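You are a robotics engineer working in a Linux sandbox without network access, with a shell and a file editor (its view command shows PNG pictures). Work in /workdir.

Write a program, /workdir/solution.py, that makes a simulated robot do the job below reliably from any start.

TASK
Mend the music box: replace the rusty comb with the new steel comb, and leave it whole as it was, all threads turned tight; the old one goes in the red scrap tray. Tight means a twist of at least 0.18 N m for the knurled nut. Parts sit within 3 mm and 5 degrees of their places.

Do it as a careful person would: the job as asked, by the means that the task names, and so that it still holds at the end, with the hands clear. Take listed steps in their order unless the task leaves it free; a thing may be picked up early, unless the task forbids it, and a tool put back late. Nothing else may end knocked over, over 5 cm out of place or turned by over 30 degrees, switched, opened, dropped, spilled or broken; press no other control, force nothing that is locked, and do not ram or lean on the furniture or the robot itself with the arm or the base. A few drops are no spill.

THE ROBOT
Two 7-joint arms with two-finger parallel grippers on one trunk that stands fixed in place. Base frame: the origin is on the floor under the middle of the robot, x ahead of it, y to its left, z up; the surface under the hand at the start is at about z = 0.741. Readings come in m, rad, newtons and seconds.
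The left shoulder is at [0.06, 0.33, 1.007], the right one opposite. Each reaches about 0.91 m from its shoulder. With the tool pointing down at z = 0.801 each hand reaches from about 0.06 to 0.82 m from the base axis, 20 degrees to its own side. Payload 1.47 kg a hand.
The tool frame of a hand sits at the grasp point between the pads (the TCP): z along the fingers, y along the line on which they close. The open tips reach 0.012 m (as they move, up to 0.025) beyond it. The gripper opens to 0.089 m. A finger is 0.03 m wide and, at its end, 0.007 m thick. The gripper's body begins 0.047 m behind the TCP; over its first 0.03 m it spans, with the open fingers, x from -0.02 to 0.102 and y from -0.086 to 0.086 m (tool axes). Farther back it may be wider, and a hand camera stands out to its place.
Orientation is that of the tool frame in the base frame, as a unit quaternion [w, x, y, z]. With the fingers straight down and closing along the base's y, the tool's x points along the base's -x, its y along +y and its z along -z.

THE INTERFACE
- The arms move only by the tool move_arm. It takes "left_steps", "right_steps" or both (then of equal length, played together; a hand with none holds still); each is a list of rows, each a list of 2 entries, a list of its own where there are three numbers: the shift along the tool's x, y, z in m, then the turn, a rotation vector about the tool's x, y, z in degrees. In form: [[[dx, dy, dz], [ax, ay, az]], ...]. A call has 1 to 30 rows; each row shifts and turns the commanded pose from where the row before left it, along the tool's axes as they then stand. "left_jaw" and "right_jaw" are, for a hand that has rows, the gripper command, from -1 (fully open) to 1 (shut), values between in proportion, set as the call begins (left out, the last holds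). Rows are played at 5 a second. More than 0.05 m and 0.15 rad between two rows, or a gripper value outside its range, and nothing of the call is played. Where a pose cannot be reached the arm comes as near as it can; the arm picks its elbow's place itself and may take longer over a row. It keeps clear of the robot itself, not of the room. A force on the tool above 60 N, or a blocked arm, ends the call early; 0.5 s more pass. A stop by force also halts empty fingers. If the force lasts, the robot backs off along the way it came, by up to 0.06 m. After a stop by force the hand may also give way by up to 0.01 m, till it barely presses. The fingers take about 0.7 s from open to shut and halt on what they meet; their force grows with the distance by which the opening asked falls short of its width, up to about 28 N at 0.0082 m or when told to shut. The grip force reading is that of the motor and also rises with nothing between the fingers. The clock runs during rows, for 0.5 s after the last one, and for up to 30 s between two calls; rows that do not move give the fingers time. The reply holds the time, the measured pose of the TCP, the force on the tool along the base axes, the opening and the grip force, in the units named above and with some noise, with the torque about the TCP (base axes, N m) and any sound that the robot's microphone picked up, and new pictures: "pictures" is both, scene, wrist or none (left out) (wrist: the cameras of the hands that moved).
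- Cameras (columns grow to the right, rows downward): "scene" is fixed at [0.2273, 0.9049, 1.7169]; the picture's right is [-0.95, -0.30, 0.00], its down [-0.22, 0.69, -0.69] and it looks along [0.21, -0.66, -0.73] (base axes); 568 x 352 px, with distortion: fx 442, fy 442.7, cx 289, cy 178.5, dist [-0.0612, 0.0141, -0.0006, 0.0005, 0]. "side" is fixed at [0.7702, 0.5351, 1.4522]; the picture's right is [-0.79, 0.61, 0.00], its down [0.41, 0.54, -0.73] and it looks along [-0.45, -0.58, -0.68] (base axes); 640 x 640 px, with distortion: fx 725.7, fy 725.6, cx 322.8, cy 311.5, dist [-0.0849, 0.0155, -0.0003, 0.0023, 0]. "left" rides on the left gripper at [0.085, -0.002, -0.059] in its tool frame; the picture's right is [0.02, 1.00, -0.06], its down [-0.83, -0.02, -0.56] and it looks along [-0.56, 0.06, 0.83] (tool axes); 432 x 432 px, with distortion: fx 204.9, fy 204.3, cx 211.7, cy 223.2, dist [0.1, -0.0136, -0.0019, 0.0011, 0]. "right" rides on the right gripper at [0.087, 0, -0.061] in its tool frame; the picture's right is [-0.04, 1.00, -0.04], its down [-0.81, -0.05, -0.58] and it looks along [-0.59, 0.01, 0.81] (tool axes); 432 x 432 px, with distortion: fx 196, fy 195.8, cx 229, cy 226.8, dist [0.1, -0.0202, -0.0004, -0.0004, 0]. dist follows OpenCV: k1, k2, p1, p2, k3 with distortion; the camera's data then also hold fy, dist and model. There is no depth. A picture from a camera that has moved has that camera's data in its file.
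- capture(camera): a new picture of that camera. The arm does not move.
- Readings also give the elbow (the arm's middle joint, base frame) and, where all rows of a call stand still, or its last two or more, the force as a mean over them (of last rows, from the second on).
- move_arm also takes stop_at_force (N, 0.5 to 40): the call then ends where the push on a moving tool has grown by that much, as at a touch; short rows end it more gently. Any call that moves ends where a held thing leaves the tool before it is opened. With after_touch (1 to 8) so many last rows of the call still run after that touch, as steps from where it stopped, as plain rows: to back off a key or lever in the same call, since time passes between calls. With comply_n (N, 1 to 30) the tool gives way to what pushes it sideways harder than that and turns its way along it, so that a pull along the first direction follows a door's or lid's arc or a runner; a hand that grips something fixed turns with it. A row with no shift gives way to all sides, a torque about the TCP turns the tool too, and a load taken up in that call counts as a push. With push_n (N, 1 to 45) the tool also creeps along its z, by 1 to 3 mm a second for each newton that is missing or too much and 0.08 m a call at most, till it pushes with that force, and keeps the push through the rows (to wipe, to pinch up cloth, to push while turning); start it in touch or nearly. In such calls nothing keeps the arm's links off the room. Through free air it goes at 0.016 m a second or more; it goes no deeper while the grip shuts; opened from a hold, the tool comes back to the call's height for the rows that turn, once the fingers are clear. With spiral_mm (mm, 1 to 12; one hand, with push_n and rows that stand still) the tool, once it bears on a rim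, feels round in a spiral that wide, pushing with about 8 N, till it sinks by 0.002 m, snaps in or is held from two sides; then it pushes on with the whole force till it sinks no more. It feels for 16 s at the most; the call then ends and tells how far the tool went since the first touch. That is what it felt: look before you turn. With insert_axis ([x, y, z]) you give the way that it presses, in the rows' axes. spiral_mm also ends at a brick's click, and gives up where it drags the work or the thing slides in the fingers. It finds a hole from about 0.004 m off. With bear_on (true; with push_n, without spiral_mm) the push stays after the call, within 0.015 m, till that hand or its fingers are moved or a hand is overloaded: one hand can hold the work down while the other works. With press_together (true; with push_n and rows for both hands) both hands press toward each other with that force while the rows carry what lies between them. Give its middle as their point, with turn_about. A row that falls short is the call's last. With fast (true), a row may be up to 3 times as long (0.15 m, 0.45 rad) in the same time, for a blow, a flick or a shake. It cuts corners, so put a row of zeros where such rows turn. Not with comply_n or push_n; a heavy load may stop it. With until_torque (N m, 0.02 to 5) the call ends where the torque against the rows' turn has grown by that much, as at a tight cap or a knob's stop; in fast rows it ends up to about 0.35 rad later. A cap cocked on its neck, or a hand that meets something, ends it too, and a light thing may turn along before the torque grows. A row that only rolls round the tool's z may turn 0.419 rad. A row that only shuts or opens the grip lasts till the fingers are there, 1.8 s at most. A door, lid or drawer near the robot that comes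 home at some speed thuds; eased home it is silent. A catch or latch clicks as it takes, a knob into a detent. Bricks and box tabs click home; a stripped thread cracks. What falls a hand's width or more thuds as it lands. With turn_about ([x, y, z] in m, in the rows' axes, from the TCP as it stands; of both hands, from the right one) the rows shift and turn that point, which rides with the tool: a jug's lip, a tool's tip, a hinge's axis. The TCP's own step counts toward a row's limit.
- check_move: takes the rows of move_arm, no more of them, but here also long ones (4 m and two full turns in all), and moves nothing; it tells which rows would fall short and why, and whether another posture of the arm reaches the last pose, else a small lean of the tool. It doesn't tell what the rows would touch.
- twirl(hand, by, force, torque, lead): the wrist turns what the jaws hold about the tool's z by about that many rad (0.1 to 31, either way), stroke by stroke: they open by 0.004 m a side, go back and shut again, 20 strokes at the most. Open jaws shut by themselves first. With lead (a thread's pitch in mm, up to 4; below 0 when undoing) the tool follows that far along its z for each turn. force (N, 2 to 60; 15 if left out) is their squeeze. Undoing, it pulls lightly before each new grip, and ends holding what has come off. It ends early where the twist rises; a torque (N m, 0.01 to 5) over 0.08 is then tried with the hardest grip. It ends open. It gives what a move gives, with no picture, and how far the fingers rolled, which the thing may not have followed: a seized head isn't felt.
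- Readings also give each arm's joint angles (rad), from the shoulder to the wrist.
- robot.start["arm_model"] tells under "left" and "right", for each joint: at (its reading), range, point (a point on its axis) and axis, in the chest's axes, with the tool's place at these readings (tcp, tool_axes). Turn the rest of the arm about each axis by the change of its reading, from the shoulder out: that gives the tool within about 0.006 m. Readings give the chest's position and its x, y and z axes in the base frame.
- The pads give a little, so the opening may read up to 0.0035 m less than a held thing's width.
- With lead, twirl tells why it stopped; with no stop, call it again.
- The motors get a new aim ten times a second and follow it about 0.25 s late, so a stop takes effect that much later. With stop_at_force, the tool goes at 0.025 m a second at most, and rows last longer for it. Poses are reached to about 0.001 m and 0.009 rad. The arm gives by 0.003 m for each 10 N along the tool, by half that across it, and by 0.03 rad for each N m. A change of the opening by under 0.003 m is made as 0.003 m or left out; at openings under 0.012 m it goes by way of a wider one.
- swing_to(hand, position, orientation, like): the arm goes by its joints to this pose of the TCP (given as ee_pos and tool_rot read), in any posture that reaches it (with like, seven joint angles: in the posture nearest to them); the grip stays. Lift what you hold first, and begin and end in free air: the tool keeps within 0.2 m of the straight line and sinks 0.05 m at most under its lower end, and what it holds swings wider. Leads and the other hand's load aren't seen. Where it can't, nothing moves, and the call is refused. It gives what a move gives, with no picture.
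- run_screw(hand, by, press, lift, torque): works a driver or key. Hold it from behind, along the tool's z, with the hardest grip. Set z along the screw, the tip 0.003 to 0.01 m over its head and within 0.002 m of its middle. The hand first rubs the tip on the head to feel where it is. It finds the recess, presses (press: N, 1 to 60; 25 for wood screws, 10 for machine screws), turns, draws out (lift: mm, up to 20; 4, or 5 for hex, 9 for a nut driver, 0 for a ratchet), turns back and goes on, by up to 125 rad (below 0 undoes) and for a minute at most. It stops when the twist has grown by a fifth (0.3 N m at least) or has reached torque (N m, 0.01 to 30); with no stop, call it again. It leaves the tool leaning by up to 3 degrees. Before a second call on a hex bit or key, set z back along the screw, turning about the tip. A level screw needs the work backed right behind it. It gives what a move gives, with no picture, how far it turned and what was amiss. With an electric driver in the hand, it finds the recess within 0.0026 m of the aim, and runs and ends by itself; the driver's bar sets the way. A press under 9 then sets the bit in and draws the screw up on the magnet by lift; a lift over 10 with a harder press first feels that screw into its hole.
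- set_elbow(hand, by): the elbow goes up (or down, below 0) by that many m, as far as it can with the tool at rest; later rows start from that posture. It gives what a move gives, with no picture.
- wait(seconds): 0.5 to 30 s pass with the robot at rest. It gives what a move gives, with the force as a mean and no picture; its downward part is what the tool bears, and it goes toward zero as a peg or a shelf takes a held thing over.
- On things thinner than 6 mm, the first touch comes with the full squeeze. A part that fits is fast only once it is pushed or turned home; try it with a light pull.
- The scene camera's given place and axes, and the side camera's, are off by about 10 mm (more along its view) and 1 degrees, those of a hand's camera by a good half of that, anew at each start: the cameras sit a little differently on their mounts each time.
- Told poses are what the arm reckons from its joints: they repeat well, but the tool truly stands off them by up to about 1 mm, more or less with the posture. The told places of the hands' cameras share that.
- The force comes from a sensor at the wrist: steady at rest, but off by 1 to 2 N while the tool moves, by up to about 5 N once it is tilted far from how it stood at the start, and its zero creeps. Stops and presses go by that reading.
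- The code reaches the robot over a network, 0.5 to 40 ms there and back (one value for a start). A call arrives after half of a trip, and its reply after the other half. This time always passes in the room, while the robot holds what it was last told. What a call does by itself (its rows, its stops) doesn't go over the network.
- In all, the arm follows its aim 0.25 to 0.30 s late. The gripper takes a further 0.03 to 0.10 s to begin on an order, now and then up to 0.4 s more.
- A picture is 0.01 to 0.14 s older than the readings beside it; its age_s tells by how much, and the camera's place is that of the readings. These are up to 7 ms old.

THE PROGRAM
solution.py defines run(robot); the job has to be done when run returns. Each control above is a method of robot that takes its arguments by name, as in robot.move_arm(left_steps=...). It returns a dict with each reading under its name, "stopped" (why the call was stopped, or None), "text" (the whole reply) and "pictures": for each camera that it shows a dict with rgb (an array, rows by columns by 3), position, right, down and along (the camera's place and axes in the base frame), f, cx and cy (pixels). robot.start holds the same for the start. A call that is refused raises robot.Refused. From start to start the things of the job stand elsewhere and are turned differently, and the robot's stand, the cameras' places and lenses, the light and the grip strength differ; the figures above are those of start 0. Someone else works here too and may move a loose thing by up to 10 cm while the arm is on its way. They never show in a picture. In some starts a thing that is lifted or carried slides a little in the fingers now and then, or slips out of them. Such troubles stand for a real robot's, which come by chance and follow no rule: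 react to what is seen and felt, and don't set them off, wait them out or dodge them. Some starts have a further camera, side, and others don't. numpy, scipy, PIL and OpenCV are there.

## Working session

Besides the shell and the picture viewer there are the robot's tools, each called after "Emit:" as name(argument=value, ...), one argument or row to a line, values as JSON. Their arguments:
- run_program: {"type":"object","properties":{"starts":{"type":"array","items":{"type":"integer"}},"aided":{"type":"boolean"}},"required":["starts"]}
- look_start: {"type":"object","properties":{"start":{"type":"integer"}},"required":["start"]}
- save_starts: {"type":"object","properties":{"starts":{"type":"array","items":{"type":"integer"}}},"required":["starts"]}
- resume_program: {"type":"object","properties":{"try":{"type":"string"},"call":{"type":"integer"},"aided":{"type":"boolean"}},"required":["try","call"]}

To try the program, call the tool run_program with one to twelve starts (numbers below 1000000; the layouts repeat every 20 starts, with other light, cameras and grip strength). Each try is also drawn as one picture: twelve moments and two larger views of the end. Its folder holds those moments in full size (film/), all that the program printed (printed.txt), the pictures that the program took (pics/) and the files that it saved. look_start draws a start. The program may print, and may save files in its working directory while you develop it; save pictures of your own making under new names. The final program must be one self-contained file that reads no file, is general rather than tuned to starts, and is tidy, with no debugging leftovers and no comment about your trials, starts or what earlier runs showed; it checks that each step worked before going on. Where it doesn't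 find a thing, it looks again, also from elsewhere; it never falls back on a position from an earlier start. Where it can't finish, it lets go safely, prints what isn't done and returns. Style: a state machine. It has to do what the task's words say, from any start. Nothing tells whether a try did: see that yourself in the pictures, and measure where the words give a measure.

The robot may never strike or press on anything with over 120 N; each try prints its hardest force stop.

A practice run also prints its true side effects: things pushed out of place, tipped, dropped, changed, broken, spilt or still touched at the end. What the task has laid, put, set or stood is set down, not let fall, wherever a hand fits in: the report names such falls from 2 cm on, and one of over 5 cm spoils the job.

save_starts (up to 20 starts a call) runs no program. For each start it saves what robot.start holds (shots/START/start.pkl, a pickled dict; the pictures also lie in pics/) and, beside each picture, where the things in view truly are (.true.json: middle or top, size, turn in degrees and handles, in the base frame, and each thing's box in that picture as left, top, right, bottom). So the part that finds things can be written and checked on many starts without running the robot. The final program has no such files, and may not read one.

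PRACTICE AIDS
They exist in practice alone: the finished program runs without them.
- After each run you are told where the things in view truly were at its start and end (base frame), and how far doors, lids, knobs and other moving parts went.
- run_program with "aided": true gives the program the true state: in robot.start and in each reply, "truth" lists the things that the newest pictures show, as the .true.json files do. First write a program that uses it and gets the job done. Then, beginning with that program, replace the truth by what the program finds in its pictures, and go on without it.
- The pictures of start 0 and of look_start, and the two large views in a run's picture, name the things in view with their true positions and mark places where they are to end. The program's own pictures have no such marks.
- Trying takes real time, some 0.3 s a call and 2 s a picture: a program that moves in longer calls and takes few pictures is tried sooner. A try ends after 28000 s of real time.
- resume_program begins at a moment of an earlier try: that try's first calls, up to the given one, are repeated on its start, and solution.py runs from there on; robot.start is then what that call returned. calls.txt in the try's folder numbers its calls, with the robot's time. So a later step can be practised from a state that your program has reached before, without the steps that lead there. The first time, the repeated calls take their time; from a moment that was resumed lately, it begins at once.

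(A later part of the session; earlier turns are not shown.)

View /workdir/v/a.png

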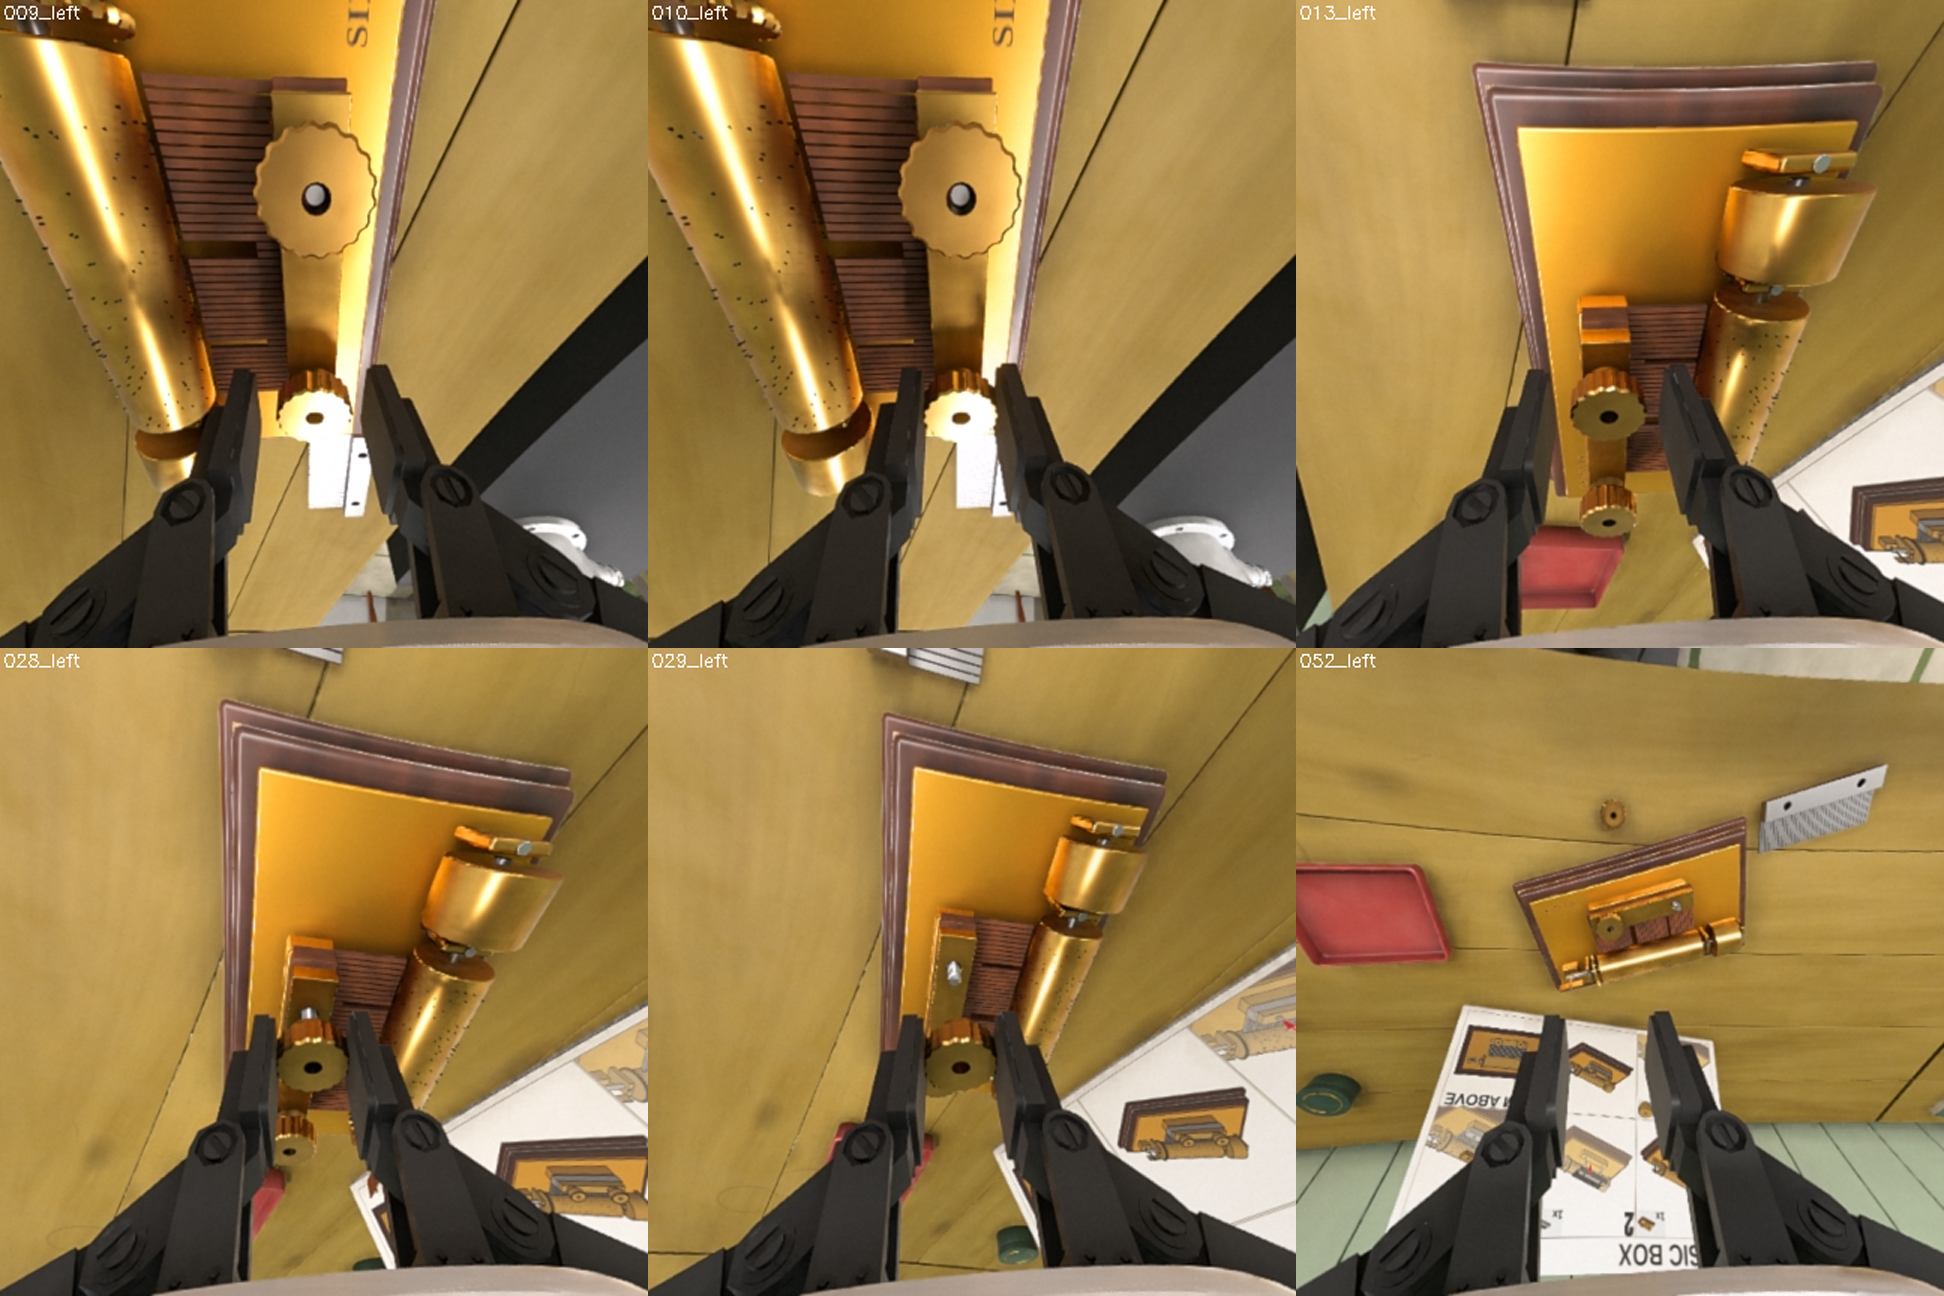

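```bash
cd /workdir; cat > dev0.py <<'EOF'
import numpy as np, pickle, os, time
from scipy.spatial.transform import Rotation as Rot
np.set_printoptions(precision=4,suppress=True,linewidth=200)
def down(yaw):
    c,s=np.cos(yaw),np.sin(yaw)
    return np.array([[c,-s,0],[s,c,0],[0,0,1]])@np.diag([-1.,1,-1])
def wrap(a): return (a+np.pi)%(2*np.pi)-np.pi
class Arm:
    def __init__(s,robot,name):
        s.r=robot; s.n=name; s.sg=1 if name=='left' else -1; s.last=robot.start; s.sync()
    def get(s,k): return s.last[s.n+'_'+k]
    @property
    def p(s): return np.array(s.get('ee_pos'))
    @property
    def R(s):
        q=s.get('tool_rot'); return Rot.from_quat([q[1],q[2],q[3],q[0]]).as_matrix()
    def sync(s):
        s.cp=s.p; s.cR=s.R
        y=np.arctan2(-s.cR[0,1],s.cR[1,1]); g=s.sg*(s.get('joint angles')[6]+2.4)
        s.yaw=g+wrap(y-g)
    def rows(s,p,yaw,step=0.03,turn=0.14):
        p0,R0=s.cp,s.cR
        tilt=Rot.from_matrix(down(s.yaw).T@R0).as_rotvec()
        n=int(max(1,np.ceil(np.linalg.norm(p-p0)/step),np.ceil((abs(yaw-s.yaw)+np.linalg.norm(tilt))/turn)))
        out=[];Rk=R0
        for k in range(1,n+1):
            Rn=down(s.yaw+(yaw-s.yaw)*k/n)@Rot.from_rotvec(tilt*(1-k/n)).as_matrix()
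            out.append([list(map(float,Rk.T@(p-p0)/n)),list(map(float,np.degrees(Rot.from_matrix(Rk.T@Rn).as_rotvec())))])
            Rk=Rn
        return out
    def play(s,rows,jaw=None,**kw):
        if jaw is not None: kw[s.n+'_jaw']=float(jaw)
        s.last=s.r.move_arm(**{s.n+'_steps':rows},**kw); return s.last
    def go(s,p,yaw=None,step=0.03,**kw):
        p=np.array(p,float); yaw=s.yaw if yaw is None else yaw
        rows=s.rows(p,yaw,step)
        while len(rows)>30:
            s.play(rows[:30]); rows=rows[30:]
        r=s.play(rows,**kw)
        p0=s.cp; s.cp=p; s.cR=down(yaw); s.yaw=yaw
        if r['stopped']:
            d=(p-p0)/np.linalg.norm(p-p0); s.cp=p0+d*(d@(s.p-p0))
        return r
    def by(s,d,**kw): return s.go(s.cp+d,**kw)
    def still(s,n=1,**kw): return s.play([[[0,0,0],[0,0,0]]]*n,**kw)
    def twirl(s,**kw):
        s.last=s.r.twirl(hand=s.n,**kw); s.sync(); return s.last
    def extra(s): return [l for l in s.last['text'].split('\n') if not l.startswith(('left_','right_','chest','t:'))]
    def show(s,tag=''):
        print(tag,'t',s.last['t'],'p',s.p,'e',((s.p-s.cp)*1e3).round(1),'er',np.degrees(Rot.from_matrix(s.R@s.cR.T).as_rotvec()).round(1),'F',s.get('contact_force'),'T',s.get('ft_torque'),'w',s.get('grip_width'),s.get('grasp_force'),'j7',s.get('joint angles')[6],'stop',(s.last['stopped'] or '')[:70],[e for e in s.extra() if not e.startswith(('stopped','left j','right j'))] or '')
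def things(r,name): return [t for t in r['truth'] if t['name']==name]
def tr(r,name): print('   ',name,[(t['centre'],t['yaw'],t['tilt']) for t in things(r,name) if 'centre' in t])
def jaw_for(w): return float(np.clip(1-2*w/0.089,-1,1))
EOF
cat > solution.py <<'EOF'
import sys,os
sys.path.insert(0,'/workdir')
from dev0 import *
TIP=0.0247
def run(robot):
    L=Arm(robot,'left'); Rr=Arm(robot,'right')
    st=robot.start
    nuts=things(st,'knurled nut'); box=things(st,'cylinder music box')[0]; bar=things(st,'brass clamp bar')[0]
    comb=things(st,'steel comb')[0]; tray=things(st,'red scrap tray')[0]
    s=box['size'][0]/0.26; z0=box['foot_top_z'][0]
    a,b=[np.array(n['centre']) for n in nuts]
    mid=(a+b)/2; yaw=np.radians(box['yaw']+90); Y=yaw+np.pi/2
    up=np.array([0,0,1.])
    Rr.go([0.35,-0.35,1.05])
    park=[np.array([0.30,-0.05,z0]),np.array([0.30,-0.12,z0]),np.array([0.45,0.30,z0])]
    for k,n in enumerate((a,b)):
        L.go(n+[0,0,0.1],Y,jaw=jaw_for(0.04))
        L.go(n+[0,0,TIP-0.003],step=0.01); L.show('down')
        L.twirl(by=-31,force=20,lead=-1.0); L.show('twirl')
        if L.get('grasp_force')<5: L.twirl(by=-31,force=20,lead=-1.0); L.show('twirl')
        L.by([0,0,0.04],step=0.005); L.show('lift')
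        L.go(park[k]+[0,0,0.15],np.pi/2)
        L.go(park[k]+[0,0,0.04]); L.show()
        L.go(park[k]+[0,0,0.02],step=0.002,stop_at_force=3); L.show('set')
        L.still(2,jaw=jaw_for(0.045)); L.by([0,0,0.05],pictures='wrist'); tr(L.last,'knurled nut'); L.by([0,0,0.1])
    m=np.array([mid[0],mid[1],z0])
    L.go(m+up*0.15,Y,jaw=jaw_for(0.03),pictures='wrist')
    L.go(m+up*(0.065*s+0.0025+TIP),step=0.01,pictures='wrist'); L.show('at bar')
    L.still(3,jaw=1,pictures='wrist'); L.show('grip bar')
    L.by(up*0.03,step=0.003,pictures='wrist'); L.show('lift bar'); tr(L.last,'brass clamp bar')
    L.by(up*0.05)
    L.go(park[2]+[0,0,0.15],np.pi/2); L.still(4); L.show(); print(L.get('mean force'))
    L.go(park[2]+[0,0,0.04])
    L.go(park[2]+[0,0,0.02],step=0.002,stop_at_force=3); L.show('set')
    L.still(2,jaw=jaw_for(0.035)); L.by([0,0,0.05],pictures='wrist'); tr(L.last,'brass clamp bar'); L.go([0.35,0.35,1.0],0.3)
    Rr.go(m+up*0.15,yaw-np.pi/2,jaw=jaw_for(0.03),pictures='wrist'); Rr.show()
    Rr.go(m+up*(0.053*s+0.005+TIP),step=0.01,pictures='wrist'); Rr.show('at comb')
    Rr.still(3,jaw=1,pictures='wrist'); Rr.show('grip comb')
    Rr.by(up*0.04,step=0.003,pictures='wrist'); Rr.show('lift comb'); tr(Rr.last,'rusty comb')
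    Rr.by(up*0.05)
    t=np.array(tray['top']); ty=np.radians(tray['yaw']+90)
    t=t-0.016*np.array([np.cos(ty),np.sin(ty),0])
    Rr.go(t+up*0.15,ty-np.pi/2,pictures='wrist'); Rr.still(4); Rr.show(); print(Rr.get('mean force'))
    Rr.go(t+up*0.04); Rr.go(t+up*0.02,step=0.002,stop_at_force=3); Rr.show('set')
    Rr.still(2,jaw=jaw_for(0.035)); Rr.by([0,0,0.1],pictures='wrist'); tr(Rr.last,'rusty comb'); Rr.go([0.35,-0.35,1.05],0)
    L.go(m+up*0.2,Y); L.go(m+up*0.12,Y,pictures='wrist'); L.by(up*0.1)
    cy=np.radians(comb['yaw']+90); c=np.array(comb['centre'])-0.016*s*np.array([np.cos(cy),np.sin(cy),0]); c[2]=z0
    L.go(c+up*0.2,cy+np.pi/2,jaw=jaw_for(0.03)); L.go(c+up*0.08,pictures='wrist')
    L.go(c+up*(0.005+TIP),step=0.01,pictures='wrist'); L.show('at steel')
    L.still(3,jaw=1,pictures='wrist'); L.show('grip')
    L.by(up*0.16,step=0.01,pictures='wrist'); L.show('lift'); tr(L.last,'steel comb')
    L.go(m+up*0.16,Y); L.go(m+up*(0.095*s+0.005+TIP),step=0.01,pictures='wrist'); L.show('over'); tr(L.last,'steel comb')
    L.go(m+up*(0.050*s+0.005+TIP),step=0.002,stop_at_force=5,pictures='wrist'); L.show('in'); tr(L.last,'steel comb')
    L.still(2,jaw=jaw_for(0.03)); L.by([0,0,0.05],pictures='wrist'); tr(L.last,'steel comb'); L.by(up*0.05)
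    L.go(park[2]+up*0.15,np.pi/2); L.go(park[2]+up*(0.0025+TIP),step=0.01); L.still(3,jaw=1); L.show('bar')
    L.by(up*0.16); L.go(m+up*0.16,Y); L.go(m+up*(0.095*s+0.0025+TIP),step=0.01,pictures='wrist'); L.show('over'); tr(L.last,'brass clamp bar')
    L.go(m+up*(0.060*s+0.0025+TIP),step=0.002,stop_at_force=5,pictures='wrist'); L.show('in'); tr(L.last,'brass clamp bar')
    L.still(2,jaw=jaw_for(0.03)); L.by([0,0,0.05],pictures='wrist'); tr(L.last,'brass clamp bar'); L.by(up*0.05)
    for k,n in enumerate((a,b)):
        L.go(park[k]+up*0.15,np.pi/2,jaw=jaw_for(0.04)); L.go(park[k]+up*(0.005+TIP),step=0.01); L.still(3,jaw=1); L.show('nut')
        L.by(up*0.16); q=np.array([n[0],n[1],z0]); L.go(q+up*0.16,Y); L.go(q+up*(0.092*s+0.005+TIP),step=0.01,pictures='wrist'); L.show('over'); tr(L.last,'knurled nut')
        L.go(q+up*(0.070*s+0.005+TIP),step=0.002,stop_at_force=5,pictures='wrist'); L.show('on'); tr(L.last,'knurled nut')
        for i in range(3):
            L.twirl(by=31,force=20,lead=1.0,torque=0.25); L.show('twirl'); print(L.last['stopped'])
            r=robot.capture(camera='left'); tr(r,'knurled nut'); tr(r,'cylinder music box')
            if L.last['stopped']: break
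        L.by(up*0.07)
    L.go([0.35,0.35,1.0],0.3,pictures='both')
EOF
```

```text
(no output)
```

Emit:
run_program(
  starts=[0],
  aided=true,
)

```text
start 0: the program ran to its end; ended at 480 s after 92 calls; force stops 0; side effects: tune nut1 is still touched; picture: runs/004_start0/film.png
truly, at the start (base frame, m): cylinder music box middle [0.435, 0.052, 0.787], turned -74.0 degrees; steel comb middle [0.318, 0.243, 0.747], turned -75.0 degrees; brass clamp bar middle [0.405, 0.044, 0.815], turned -74.0 degrees; knurled nut middle [0.395, 0.078, 0.829], turned 66.0 degrees; knurled nut middle [0.415, 0.009, 0.83], turned -101.0 degrees; rusty comb middle [0.421, 0.048, 0.803], turned -74.0 degrees; red scrap tray top [0.442, -0.266, 0.745], turned -87.0 degrees; red scrap tray middle [0.442, -0.266, 0.751], turned -87.0 degrees; leaflet middle [0.713, -0.015, 0.87], turned -103.0 degrees
truly, at the end (base frame, m): cylinder music box middle [0.405, 0.045, 0.787], turned -77.0 degrees; steel comb middle [0.41, 0.044, 0.816], turned -77.0 degrees; brass clamp bar middle [0.373, 0.039, 0.815], turned -77.0 degrees; knurled nut middle [0.366, 0.073, 0.835], turned 64.0 degrees; knurled nut middle [0.349, 0.35, 0.968], turned -169.0 degrees; rusty comb middle [0.391, 0.041, 0.803], turned -77.0 degrees; red scrap tray top [0.426, -0.267, 0.745], turned -87.0 degrees; red scrap tray middle [0.426, -0.267, 0.751], turned -87.0 degrees
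er t 403.7 p [0.4072 0.0416 0.8695] e [ 2.2 -1.9  0.5] er [-0.2 -0.7 -0.1] F [0.5, -0.6, -0.1] T [0.1, 0.08, 0.02] w 0.0 23.2 j7 -0.56 stop  
    brass clamp bar [([0.374, 0.039, 0.815], -77.0, 0)]
in t 407.5 p [0.4074 0.0416 0.8418] e [ 2.4 -1.9  0. ] er [-0.2 -0.7 -0.2] F [0.4, -0.5, 0.1] T [0.07, 0.06, 0.0] w 0.0 22.5 j7 -0.531 stop stopped in row 16 (left hand): the force on the tool changed by as muc 
    brass clamp bar [([0.374, 0.039, 0.815], -77.0, 0)]
    brass clamp bar [([0.374, 0.039, 0.815], -77.0, 0)]
nut t 417.0 p [ 0.303  -0.052   0.7689] e [ 3.  -2.  -1.8] er [-0.1 -0.6  0. ] F [0.6, -0.6, -0.2] T [0.1, 0.08, 0.01] w 0.0 22.4 j7 -0.321 stop  
over t 421.9 p [0.3969 0.0759 0.8678] e [ 1.9 -2.1 -0.6] er [-0.1 -0.3 -0.1] F [0.2, -0.9, -0.2] T [0.14, 0.02, 0.01] w 0.0 22.2 j7 -0.654 stop  
    knurled nut [([0.367, 0.073, 0.835], 64.0, 0), ([0.301, -0.121, 0.749], 64.0, 0)]
on t 424.9 p [0.3971 0.076  0.8448] e [ 2.1 -2.  -0.2] er [-0.1 -0.3 -0.1] F [0.3, -0.4, -0.3] T [0.06, 0.03, 0.02] w 0.0 22.7 j7 -0.628 stop  
    knurled nut [([0.367, 0.073, 0.835], 64.0, 0), ([0.301, -0.121, 0.749], 64.0, 0)]
twirl t 427.0 p [0.3972 0.0759 0.8451] e [0. 0. 0.] er [0. 0. 0.] F [0.2, -0.3, -0.4] T [0.05, 0.03, 0.01] w 0.0 22.6 j7 -0.628 stop the jaws are shut, and hold nothing ['fingers rolled: 0.0', 'strokes: 0']
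the jaws are shut, and hold nothing
    knurled nut [([0.367, 0.073, 0.835], 64.0, 0), ([0.301, -0.121, 0.749], 64.0, 0)]
    cylinder music box [([0.406, 0.045, 0.787], -77.0, 0)]
nut t 435.0 p [ 0.2999 -0.1202  0.7698] e [-0.1 -0.2 -0.9] er [0.  0.  0.3] F [0.3, -0.3, 0.1] T [0.06, 0.02, 0.01] w 0.0276 27.9 j7 -0.216 stop  
over t 440.0 p [0.4148 0.0093 0.8685] e [-0.2  0.3  0.1] er [ 0.  -0.2  0.3] F [0.2, -0.3, -0.2] T [0.05, 0.01, 0.02] w 0.0276 27.9 j7 -0.476 stop  
    knurled nut [([0.367, 0.073, 0.835], 64.0, 0), ([0.415, 0.008, 0.848], 80.0, 1)]
on t 443.0 p [0.4157 0.0084 0.8476] e [ 0.7 -0.6  2.6] er [-0.1 -0.1  0.3] F [-0.6, 0.1, 3.5] T [0.04, 0.04, 0.0] w 0.0276 27.6 j7 -0.456 stop  
    knurled nut [([0.367, 0.073, 0.835], 64.0, 0), ([0.416, 0.007, 0.827], 80.0, 0)]
twirl t 475.1 p [0.4177 0.007  0.8576] e [0. 0. 0.] er [0. 0. 0.] F [-0.1, -0.4, 0.8] T [0.1, 0.04, 0.02] w 0.012 27.3 j7 -0.112 stop the grip shut on nothing ['fingers rolled: 2.793', 'strokes: 2']
the grip shut on nothing
    knurled nut [([0.366, 0.073, 0.835], 64.0, 0), ([0.418, 0.006, 0.826], -61.0, 73)]
    cylinder music box [([0.405, 0.045, 0.787], -77.0, 0)]
```

```bash
cd /workdir; cut -c1-290 runs/004_start0/printed.txt | head -48; ls runs/004_start0/pics/ | grep png | tr '\n' ' '
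```

```text
down t 7.9 p [0.3947 0.0786 0.85  ] e [-0.3  0.6 -0.7] er [0. 0. 0.] F [0.0, 0.0, -0.4] T [0.01, 0.0, 0.0] w 0.0396 0.0 j7 -0.654 stop  
twirl t 72.6 p [0.3941 0.0789 0.853 ] e [0. 0. 0.] er [0. 0. 0.] F [0.0, -0.2, 0.0] T [0.03, -0.01, 0.01] w 0.0408 0.1 j7 2.672 stop  ['fingers rolled: -15.882', 'strokes: 6']
twirl t 144.6 p [0.3943 0.0784 0.8556] e [0. 0. 0.] er [0. 0. 0.] F [0.1, 0.1, -0.3] T [-0.01, 0.0, 0.01] w 0.0408 0.0 j7 2.662 stop  ['fingers rolled: -15.708', 'strokes: 6']
lift t 147.0 p [0.3941 0.0785 0.8956] e [-0.2  0.1 -0. ] er [-0.4 -0.2  0. ] F [0.3, 0.0, 0.0] T [0.02, 0.04, 0.01] w 0.0408 0.0 j7 2.653 stop  
 t 154.2 p [ 0.3004 -0.0498  0.7796] e [ 0.4  0.2 -1.4] er [ 0.2 -0.   0.2] F [-0.2, -0.1, -0.1] T [0.02, -0.04, 0.01] w 0.0408 0.0 j7 -0.424 stop  
set t 156.8 p [ 0.3004 -0.0505  0.7649] e [ 0.4 -0.5  0. ] er [ 0.2 -0.   0.2] F [0.0, 0.0, 0.6] T [0.01, -0.02, 0.0] w 0.0408 0.1 j7 -0.401 stop stopped in row 11 (left hand): the force on the tool changed by as muc 
    knurled nut [([0.395, 0.078, 0.835], 72.0, 0), ([0.415, 0.009, 0.83], -101.0, 0)]
down t 164.0 p [0.4152 0.0086 0.8515] e [ 0.2 -0.4 -0.2] er [0.  0.3 0.1] F [0.1, -0.2, 0.0] T [0.03, 0.0, 0.0] w 0.04 0.1 j7 -0.501 stop  
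twirl t 228.4 p [0.4142 0.0091 0.8547] e [0. 0. 0.] er [0. 0. 0.] F [0.5, -0.2, 0.1] T [0.04, 0.07, 0.0] w 0.0416 0.1 j7 2.779 stop  ['fingers rolled: -15.882', 'strokes: 6']
twirl t 300.9 p [0.4139 0.0097 0.8625] e [0. 0. 0.] er [0. 0. 0.] F [0.4, -0.3, -0.6] T [0.06, 0.05, 0.01] w 0.0276 28.3 j7 2.784 stop it has come off its thread and is still held ['fingers rolled: -15.708', 'strokes: 6']
lift t 303.3 p [0.4143 0.0091 0.9018] e [ 0.4 -0.6 -0.7] er [-0.1 -0.1  0.1] F [0.3, -0.2, -0.6] T [0.04, 0.05, 0.0] w 0.0276 27.9 j7 2.772 stop  
 t 310.5 p [ 0.3002 -0.1207  0.7819] e [ 0.2 -0.7  0.9] er [ 0.   0.  -0.2] F [0.0, -0.8, -0.3] T [0.11, -0.02, 0.01] w 0.0276 27.8 j7 -0.284 stop  
set t 312.6 p [ 0.3006 -0.1206  0.772 ] e [ 0.6 -0.6  0. ] er [ 0.   0.  -0.2] F [0.6, -0.4, 0.2] T [0.06, 0.07, 0.01] w 0.0276 28.2 j7 -0.274 stop stopped in row 8 (left hand): the force on the tool changed by as much 
    knurled nut [([0.395, 0.078, 0.835], 72.0, 0), ([0.301, -0.121, 0.749], 64.0, 0)]
at bar t 319.9 p [0.4051 0.0433 0.837 ] e [ 0.1 -0.2 -0.2] er [0.3 0.2 0.3] F [0.3, -0.2, -0.3] T [0.04, 0.04, 0.01] w 0.0296 0.0 j7 -0.543 stop  
grip bar t 321.3 p [0.4052 0.0425 0.837 ] e [ 0.2 -1.  -0.2] er [0.3 0.2 0.3] F [0.0, -0.8, 0.2] T [0.16, -0.01, 0.01] w 0.0192 28.3 j7 -0.541 stop  
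lift bar t 324.1 p [0.403  0.0452 0.8591] e [-2.   1.7 -8.1] er [0.3 0.5 0.3] F [1.5, 0.6, -25.1] T [-0.11, 0.0, 0.08] w 0.0192 27.9 j7 -0.569 stop  
    brass clamp bar [([0.403, 0.046, 0.835], -73.0, 9)]
 t 329.2 p [0.4516 0.2981 0.8909] e [ 1.6 -1.9 -0.1] er [-0.1 -0.2  0.2] F [0.0, -0.2, -0.1] T [0.04, -0.01, 0.01] w 0.0 23.1 j7 -1.484 stop  
[0.04, -0.25, -0.14]
set t 333.2 p [0.4522 0.2978 0.7651] e [ 2.2 -2.2  0. ] er [-0.1 -0.2  0.2] F [0.1, -0.4, 0.4] T [0.06, 0.01, 0.01] w 0.0 22.9 j7 -1.492 stop stopped in row 11 (left hand): the force on the tool changed by as muc 
    brass clamp bar [([0.376, 0.038, 0.815], -77.0, 0)]
 t 341.7 p [0.4043 0.0444 0.8907] e [-0.7  0.9 -0.3] er [0.2 0.  0.1] F [0.0, -0.2, 0.3] T [0.05, -0.02, 0.02] w 0.03 0.1 j7 -1.065 stop  
at comb t 343.7 p [0.407  0.0449 0.8436] e [ 2.   1.4 16.6] er [1.  0.7 0.3] F [-5.4, -8.2, 27.4] T [0.05, 0.81, 0.16] w 0.032 4.9 j7 -1.121 stop  
grip comb t 345.1 p [0.4049 0.0442 0.8279] e [-0.1  0.7  0.9] er [ 0.   0.  -0.2] F [-0.1, -0.5, 0.3] T [0.08, -0.01, 0.01] w 0.0 22.8 j7 -1.096 stop  
lift comb t 348.5 p [0.4042 0.044  0.8688] e [-0.8  0.5  1.8] er [0. 0. 0.] F [0.0, -0.5, 0.1] T [0.08, -0.01, 0.01] w 0.0 23.0 j7 -1.075 stop  
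    rusty comb [([0.392, 0.042, 0.803], -77.0, 0)]
 t 353.9 p [ 0.4258 -0.2666  0.896 ] e [-0.2  0.2  1. ] er [ 0.2 -0.1 -0.1] F [-0.4, -0.5, -0.1] T [0.09, -0.06, 0.02] w 0.0 22.8 j7 -1.311 stop  
[-0.42, -0.46, -0.07]
set t 358.2 p [ 0.4259 -0.2663  0.7693] e [-0.1  0.5  0. ] er [ 0.2 -0.1 -0.1] F [-0.3, -0.6, 0.4] T [0.05, -0.05, 0.02] w 0.0 21.3 j7 -1.56 stop stopped in row 11 (right hand): the force on the tool changed by as mu 
    rusty comb [([0.392, 0.042, 0.803], -77.0, 0)]
at steel t 375.1 p [0.3042 0.2363 0.7701] e [ 2.6 -2.3 -0.6] er [-0.1 -0.7 -0. ] F [0.1, -0.3, 0.0] T [0.04, 0.01, 0.01] w 0.03 0.1 j7 -1.047 stop  
grip t 376.7 p [0.3041 0.2363 0.77  ] e [ 2.5 -2.3 -0.7] er [-0.1 -0.5 -0. ] F [0.0, -0.3, 0.0] T [-0.02, -0.02, 0.01] w 0.0192 27.5 j7 -1.045 stop  
lift t 380.7 p [0.3024 0.237  0.93  ] e [ 0.8 -1.6 -0.7] er [-0.1 -0.7 -0. ] F [0.1, -0.5, -2.9] T [0.07, 0.03, 0.01] w 0.0192 28.0 j7 -1.072 stop  
    steel comb [([0.319, 0.244, 0.907], -75.0, 0)]
over t 384.2 p [0.4072 0.0411 0.8723] e [ 2.2 -2.4  0.8] er [-0.3 -0.4  0.1] F [0.2, -0.4, -2.7] T [0.05, 0.04, 0.01] w 0.0192 27.9 j7 -0.562 stop  
    steel comb [([0.423, 0.048, 0.849], -74.0, 0)]
in t 387.7 p [0.4074 0.0419 0.8485] e [ 2.4 -1.6  0. ] er [-0.1 -0.5  0.1] F [0.2, -0.4, -2.6] T [0.04, 0.05, 0.01] w 0.0192 27.7 j7 -0.527 stop stopped in row 15 (left hand): the force on the tool changed by as muc 
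    steel comb [([0.424, 0.049, 0.826], -74.0, 0)]
    steel comb [([0.41, 0.044, 0.816], -77.0, 22)]
bar t 398.2 p [0.4529 0.2979 0.7677] e [ 2.9 -2.1 -0.5] er [-0.2 -0.6  0.2] F [0.0, -0.2, 0.0] T [0.04, -0.01, 0.02] w 0.0 22.7 j7 -1.47 stop  
over t 403.7 p [0.4072 0.0416 0.8695] e [ 2.2 -1.9  0.5] er [-0.2 -0.7 -0.1] F [0.5, -0.6, -0.1] T [0.1, 0.08, 0.02] w 0.0 23.2 j7 -0.56 stop  
    brass clamp bar [([0.374, 0.039, 0.815], -77.0, 0)]
in t 407.5 p [0.4074 0.0416 0.8418] e [ 2.4 -1.9  0. ] er [-0.2 -0.7 -0.2] F [0.4, -0.5, 0.1] T [0.07, 0.06, 0.0] w 0.0 22.5 j7 -0.531 stop stopped in row 16 (left hand): the force on the tool changed by as muc 
    brass clamp bar [([0.374, 0.039, 0.815], -77.0, 0)]
    brass clamp bar [([0.374, 0.039, 0.815], -77.0, 0)]
nut t 417.0 p [ 0.303  -0.052   0.7689] e [ 3.  -2.  -1.8] er [-0.1 -0.6  0. ] F [0.6, -0.6, -0.2] T [0.1, 0.08, 0.01] w 0.0 22.4 j7 -0.321 stop  
over t 421.9 p [0.3969 0.0759 0.8678] e [ 1.9 -2.1 -0.6] er [-0.1 -0.3 -0.1] F [0.2, -0.9, -0.2] T [0.14, 0.02, 0.01] w 0.0 22.2 j7 -0.654 stop  
000_left.png 000_right.png 000_scene.png 000_side.png 015_left.png 029_left.png 031_left.png 033_left.png 034_left.png 035_left.png 042_left.png 045_right.png 046_right.png 047_right.png 048_right.png 050_right.png 056_right.png 059_left.png 062_left.png 064_left.png 065_left.png 066_left.png 068_left.png 069_left.png 071_left.png 079_left.png 080_left.png 082_left.png 090_left.png 091_left.png 093_left.png 101_left.png 102_left.png 105_left.png 107_left.png 107_scene.png 
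```

```bash
cd /workdir; python3 - <<'EOF'
s=open('dev0.py').read()
s=s.replace("    def by(s,d,**kw)","""    def fine(s,p=None,yaw=None,**kw):
        p=s.cp if p is None else np.array(p,float); yaw=s.yaw if yaw is None else yaw
        s.go(p,yaw,**{k:v for k,v in kw.items() if k!='pictures'})
        for i in range(4):
            s.still(2); e=s.p-p; er=np.degrees(Rot.from_matrix(s.R@s.cR.T).as_rotvec())
            print('      fine',i,(e*1e3).round(1),er.round(2))
            if np.abs(e).max()<0.00025 and np.abs(er).max()<0.2: break
            s.cp=s.p; s.cR=s.R; s.yaw=yaw+wrap(np.arctan2(-s.cR[0,1],s.cR[1,1])-yaw); s.go(p,yaw)
        if 'pictures' in kw: s.still(1,pictures=kw['pictures'])
    def by(s,d,**kw)""")
open('dev0.py','w').write(s)
s=open('solution.py').read()
s=s.replace("""        L.twirl(by=-31,force=20,lead=-1.0); L.show('twirl')
        if L.get('grasp_force')<5: L.twirl(by=-31,force=20,lead=-1.0); L.show('twirl')
""","""        for i in range(5):
            L.twirl(by=-31,force=20,lead=-1.1); L.show('twirl')
            if L.last['stopped']: break
""")
s=s.replace("L.go(n+[0,0,0.1],Y","L.go(n+[0,0,0.1],Y,jaw=jaw_for(0.04)); L.fine(n+[0,0,0.05],Y")
s=s.replace("L.go(m+up*0.15,Y,jaw","L.fine(m+up*0.13,Y,jaw").replace("Rr.go(m+up*0.15,","Rr.go(m+up*0.2,yaw-np.pi/2); Rr.fine(m+up*0.13,")
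s=s.replace("L.go(c+up*0.08,","L.fine(c+up*0.06,").replace("L.go(m+up*(0.095","L.fine(m+up*(0.095").replace("L.go(q+up*(0.092","L.fine(q+up*(0.092")
s=s.replace("L.go(park[k]+[0,0,0.04])","L.fine(park[k]+[0,0,0.04])").replace("L.go(park[2]+[0,0,0.04])","L.fine(park[2]+[0,0,0.04])")
s=s.replace("L.go(park[2]+up*(0.0025+TIP)","L.fine(park[2]+up*0.05);L.go(park[2]+up*(0.0025+TIP)").replace("L.go(park[k]+up*(0.005+TIP)","L.fine(park[k]+up*0.05); L.go(park[k]+up*(0.005+TIP)")
s=s.replace("for i in range(3):\n            L.twirl(by=31,force=20,lead=1.0","for i in range(5):\n            L.twirl(by=31,force=20,lead=1.1")
open('solution.py','w').write(s)
EOF
```

```text
(no output)
```

Emit:
run_program(
  starts=[0],
  aided=true,
)

```text
start 0: the program ran to its end; ended at 969 s after 230 calls; force stops 0; side effects: none; picture: runs/005_start0/film.png
truly, at the start (base frame, m): cylinder music box middle [0.435, 0.052, 0.787], turned -74.0 degrees; steel comb middle [0.318, 0.243, 0.747], turned -75.0 degrees; brass clamp bar middle [0.405, 0.044, 0.815], turned -74.0 degrees; knurled nut middle [0.395, 0.078, 0.829], turned 66.0 degrees; knurled nut middle [0.415, 0.009, 0.83], turned -101.0 degrees; rusty comb middle [0.421, 0.048, 0.803], turned -74.0 degrees; red scrap tray top [0.442, -0.266, 0.745], turned -87.0 degrees; red scrap tray middle [0.442, -0.266, 0.751], turned -87.0 degrees; leaflet middle [0.713, -0.015, 0.87], turned -103.0 degrees
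truly, at the end (base frame, m): cylinder music box middle [0.435, 0.053, 0.787], turned -74.0 degrees; steel comb middle [0.42, 0.048, 0.803], turned -74.0 degrees; brass clamp bar middle [0.405, 0.043, 0.815], turned -74.0 degrees; knurled nut middle [0.395, 0.079, 0.828], turned -129.0 degrees; knurled nut middle [0.414, 0.009, 0.828], turned 77.0 degrees; rusty comb middle [0.443, -0.266, 0.751], turned -87.0 degrees; red scrap tray top [0.442, -0.266, 0.745], turned -87.0 degrees; red scrap tray middle [0.442, -0.266, 0.751], turned -87.0 degrees
 [0.11, 0.08, 0.01] w 0.0408 0.1 j7 0.759 stop the twist at the wrist rose to the torque asked for ['fingers rolled: 9.879', 'strokes: 6']
the twist at the wrist rose to the torque asked for
    knurled nut [([0.395, 0.079, 0.828], -129.0, 0), ([0.3, -0.121, 0.749], 64.0, 0)]
    cylinder music box [([0.435, 0.053, 0.787], -74.0, 0)]
      fine 0 [-0.2  0.   1.1] [ 0.16 -0.    0.16]
      fine 1 [-0.2  0.   0. ] [-0.41 -0.08 -0.32]
      fine 2 [0.7 0.2 0.1] [ 0.16 -0.    0.16]
      fine 3 [-0.3  0.  -0.4] [ 0.16 -0.    0.16]
nut t 771.7 p [ 0.3    -0.1204  0.7707] e [ 0.  -0.4  0. ] er [ 0.1 -0.1 -0.3] F [1.1, -0.8, -0.1] T [0.13, 0.14, 0.01] w 0.0276 27.6 j7 -0.257 stop  
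      fine 0 [ 0.5 -0.1 -0.1] [-0.18  0.14 -0.22]
      fine 1 [ 0.3 -0.4 -0.3] [-0.02  0.16  0.01]
      fine 2 [-0.1  0.5  0.6] [-0.02  0.16  0.01]
      fine 3 [ 0.  -0.5 -0.6] [ 0.14 -0.39  0.01]
over t 784.5 p [0.415  0.0094 0.8685] e [0.  0.4 0.1] er [-0.   0.2  0. ] F [0.6, -0.8, -0.5] T [0.12, 0.08, 0.01] w 0.0276 27.0 j7 -0.496 stop  
    knurled nut [([0.395, 0.079, 0.828], -129.0, 0), ([0.415, 0.009, 0.847], 80.0, 0)]
on t 786.3 p [0.4145 0.0092 0.8617] e [-0.5  0.2  0. ] er [-0.   0.2  0. ] F [0.5, -0.7, -0.4] T [0.12, 0.08, 0.01] w 0.0276 28.2 j7 -0.489 stop stopped in row 6 (left hand): the force on the tool changed by as much 
    knurled nut [([0.395, 0.079, 0.828], -129.0, 0), ([0.415, 0.009, 0.84], 80.0, 0)]
twirl t 848.5 p [0.4146 0.0092 0.8591] e [0. 0. 0.] er [0. 0. 0.] F [0.5, -0.7, 0.1] T [0.11, 0.07, 0.01] w 0.0416 0.1 j7 -2.686 stop  ['fingers rolled: 17.977', 'strokes: 7']
None
    knurled nut [([0.395, 0.079, 0.828], -129.0, 0), ([0.414, 0.009, 0.832], 131.0, 0)]
    cylinder music box [([0.435, 0.053, 0.787], -74.0, 0)]
twirl t 908.6 p [0.4145 0.0095 0.8571] e [0. 0. 0.] er [0. 0. 0.] F [0.3, -0.2, -0.1] T [0.03, 0.04, 0.01] w 0.0412 0.0 j7 -2.71 stop  ['fingers rolled: 15.708', 'strokes: 6']
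None
    knurled nut [([0.395, 0.079, 0.828], -129.0, 0), ([0.414, 0.009, 0.83], -46.0, 0)]
    cylinder music box [([0.435, 0.053, 0.787], -74.0, 0)]
twirl t 963.4 p [0.4142 0.0099 0.8544] e [0. 0. 0.] er [0. 0. 0.] F [0.1, -0.9, -0.3] T [0.13, 0.02, 0.01] w 0.0408 0.1 j7 0.309 stop the twist at the wrist rose to the torque asked for ['fingers rolled: 10.315', 'strokes: 6']
the twist at the wrist rose to the torque asked for
    knurled nut [([0.395, 0.079, 0.828], -129.0, 0), ([0.414, 0.009, 0.828], 77.0, 0)]
    cylinder music box [([0.435, 0.053, 0.787], -74.0, 0)]
```

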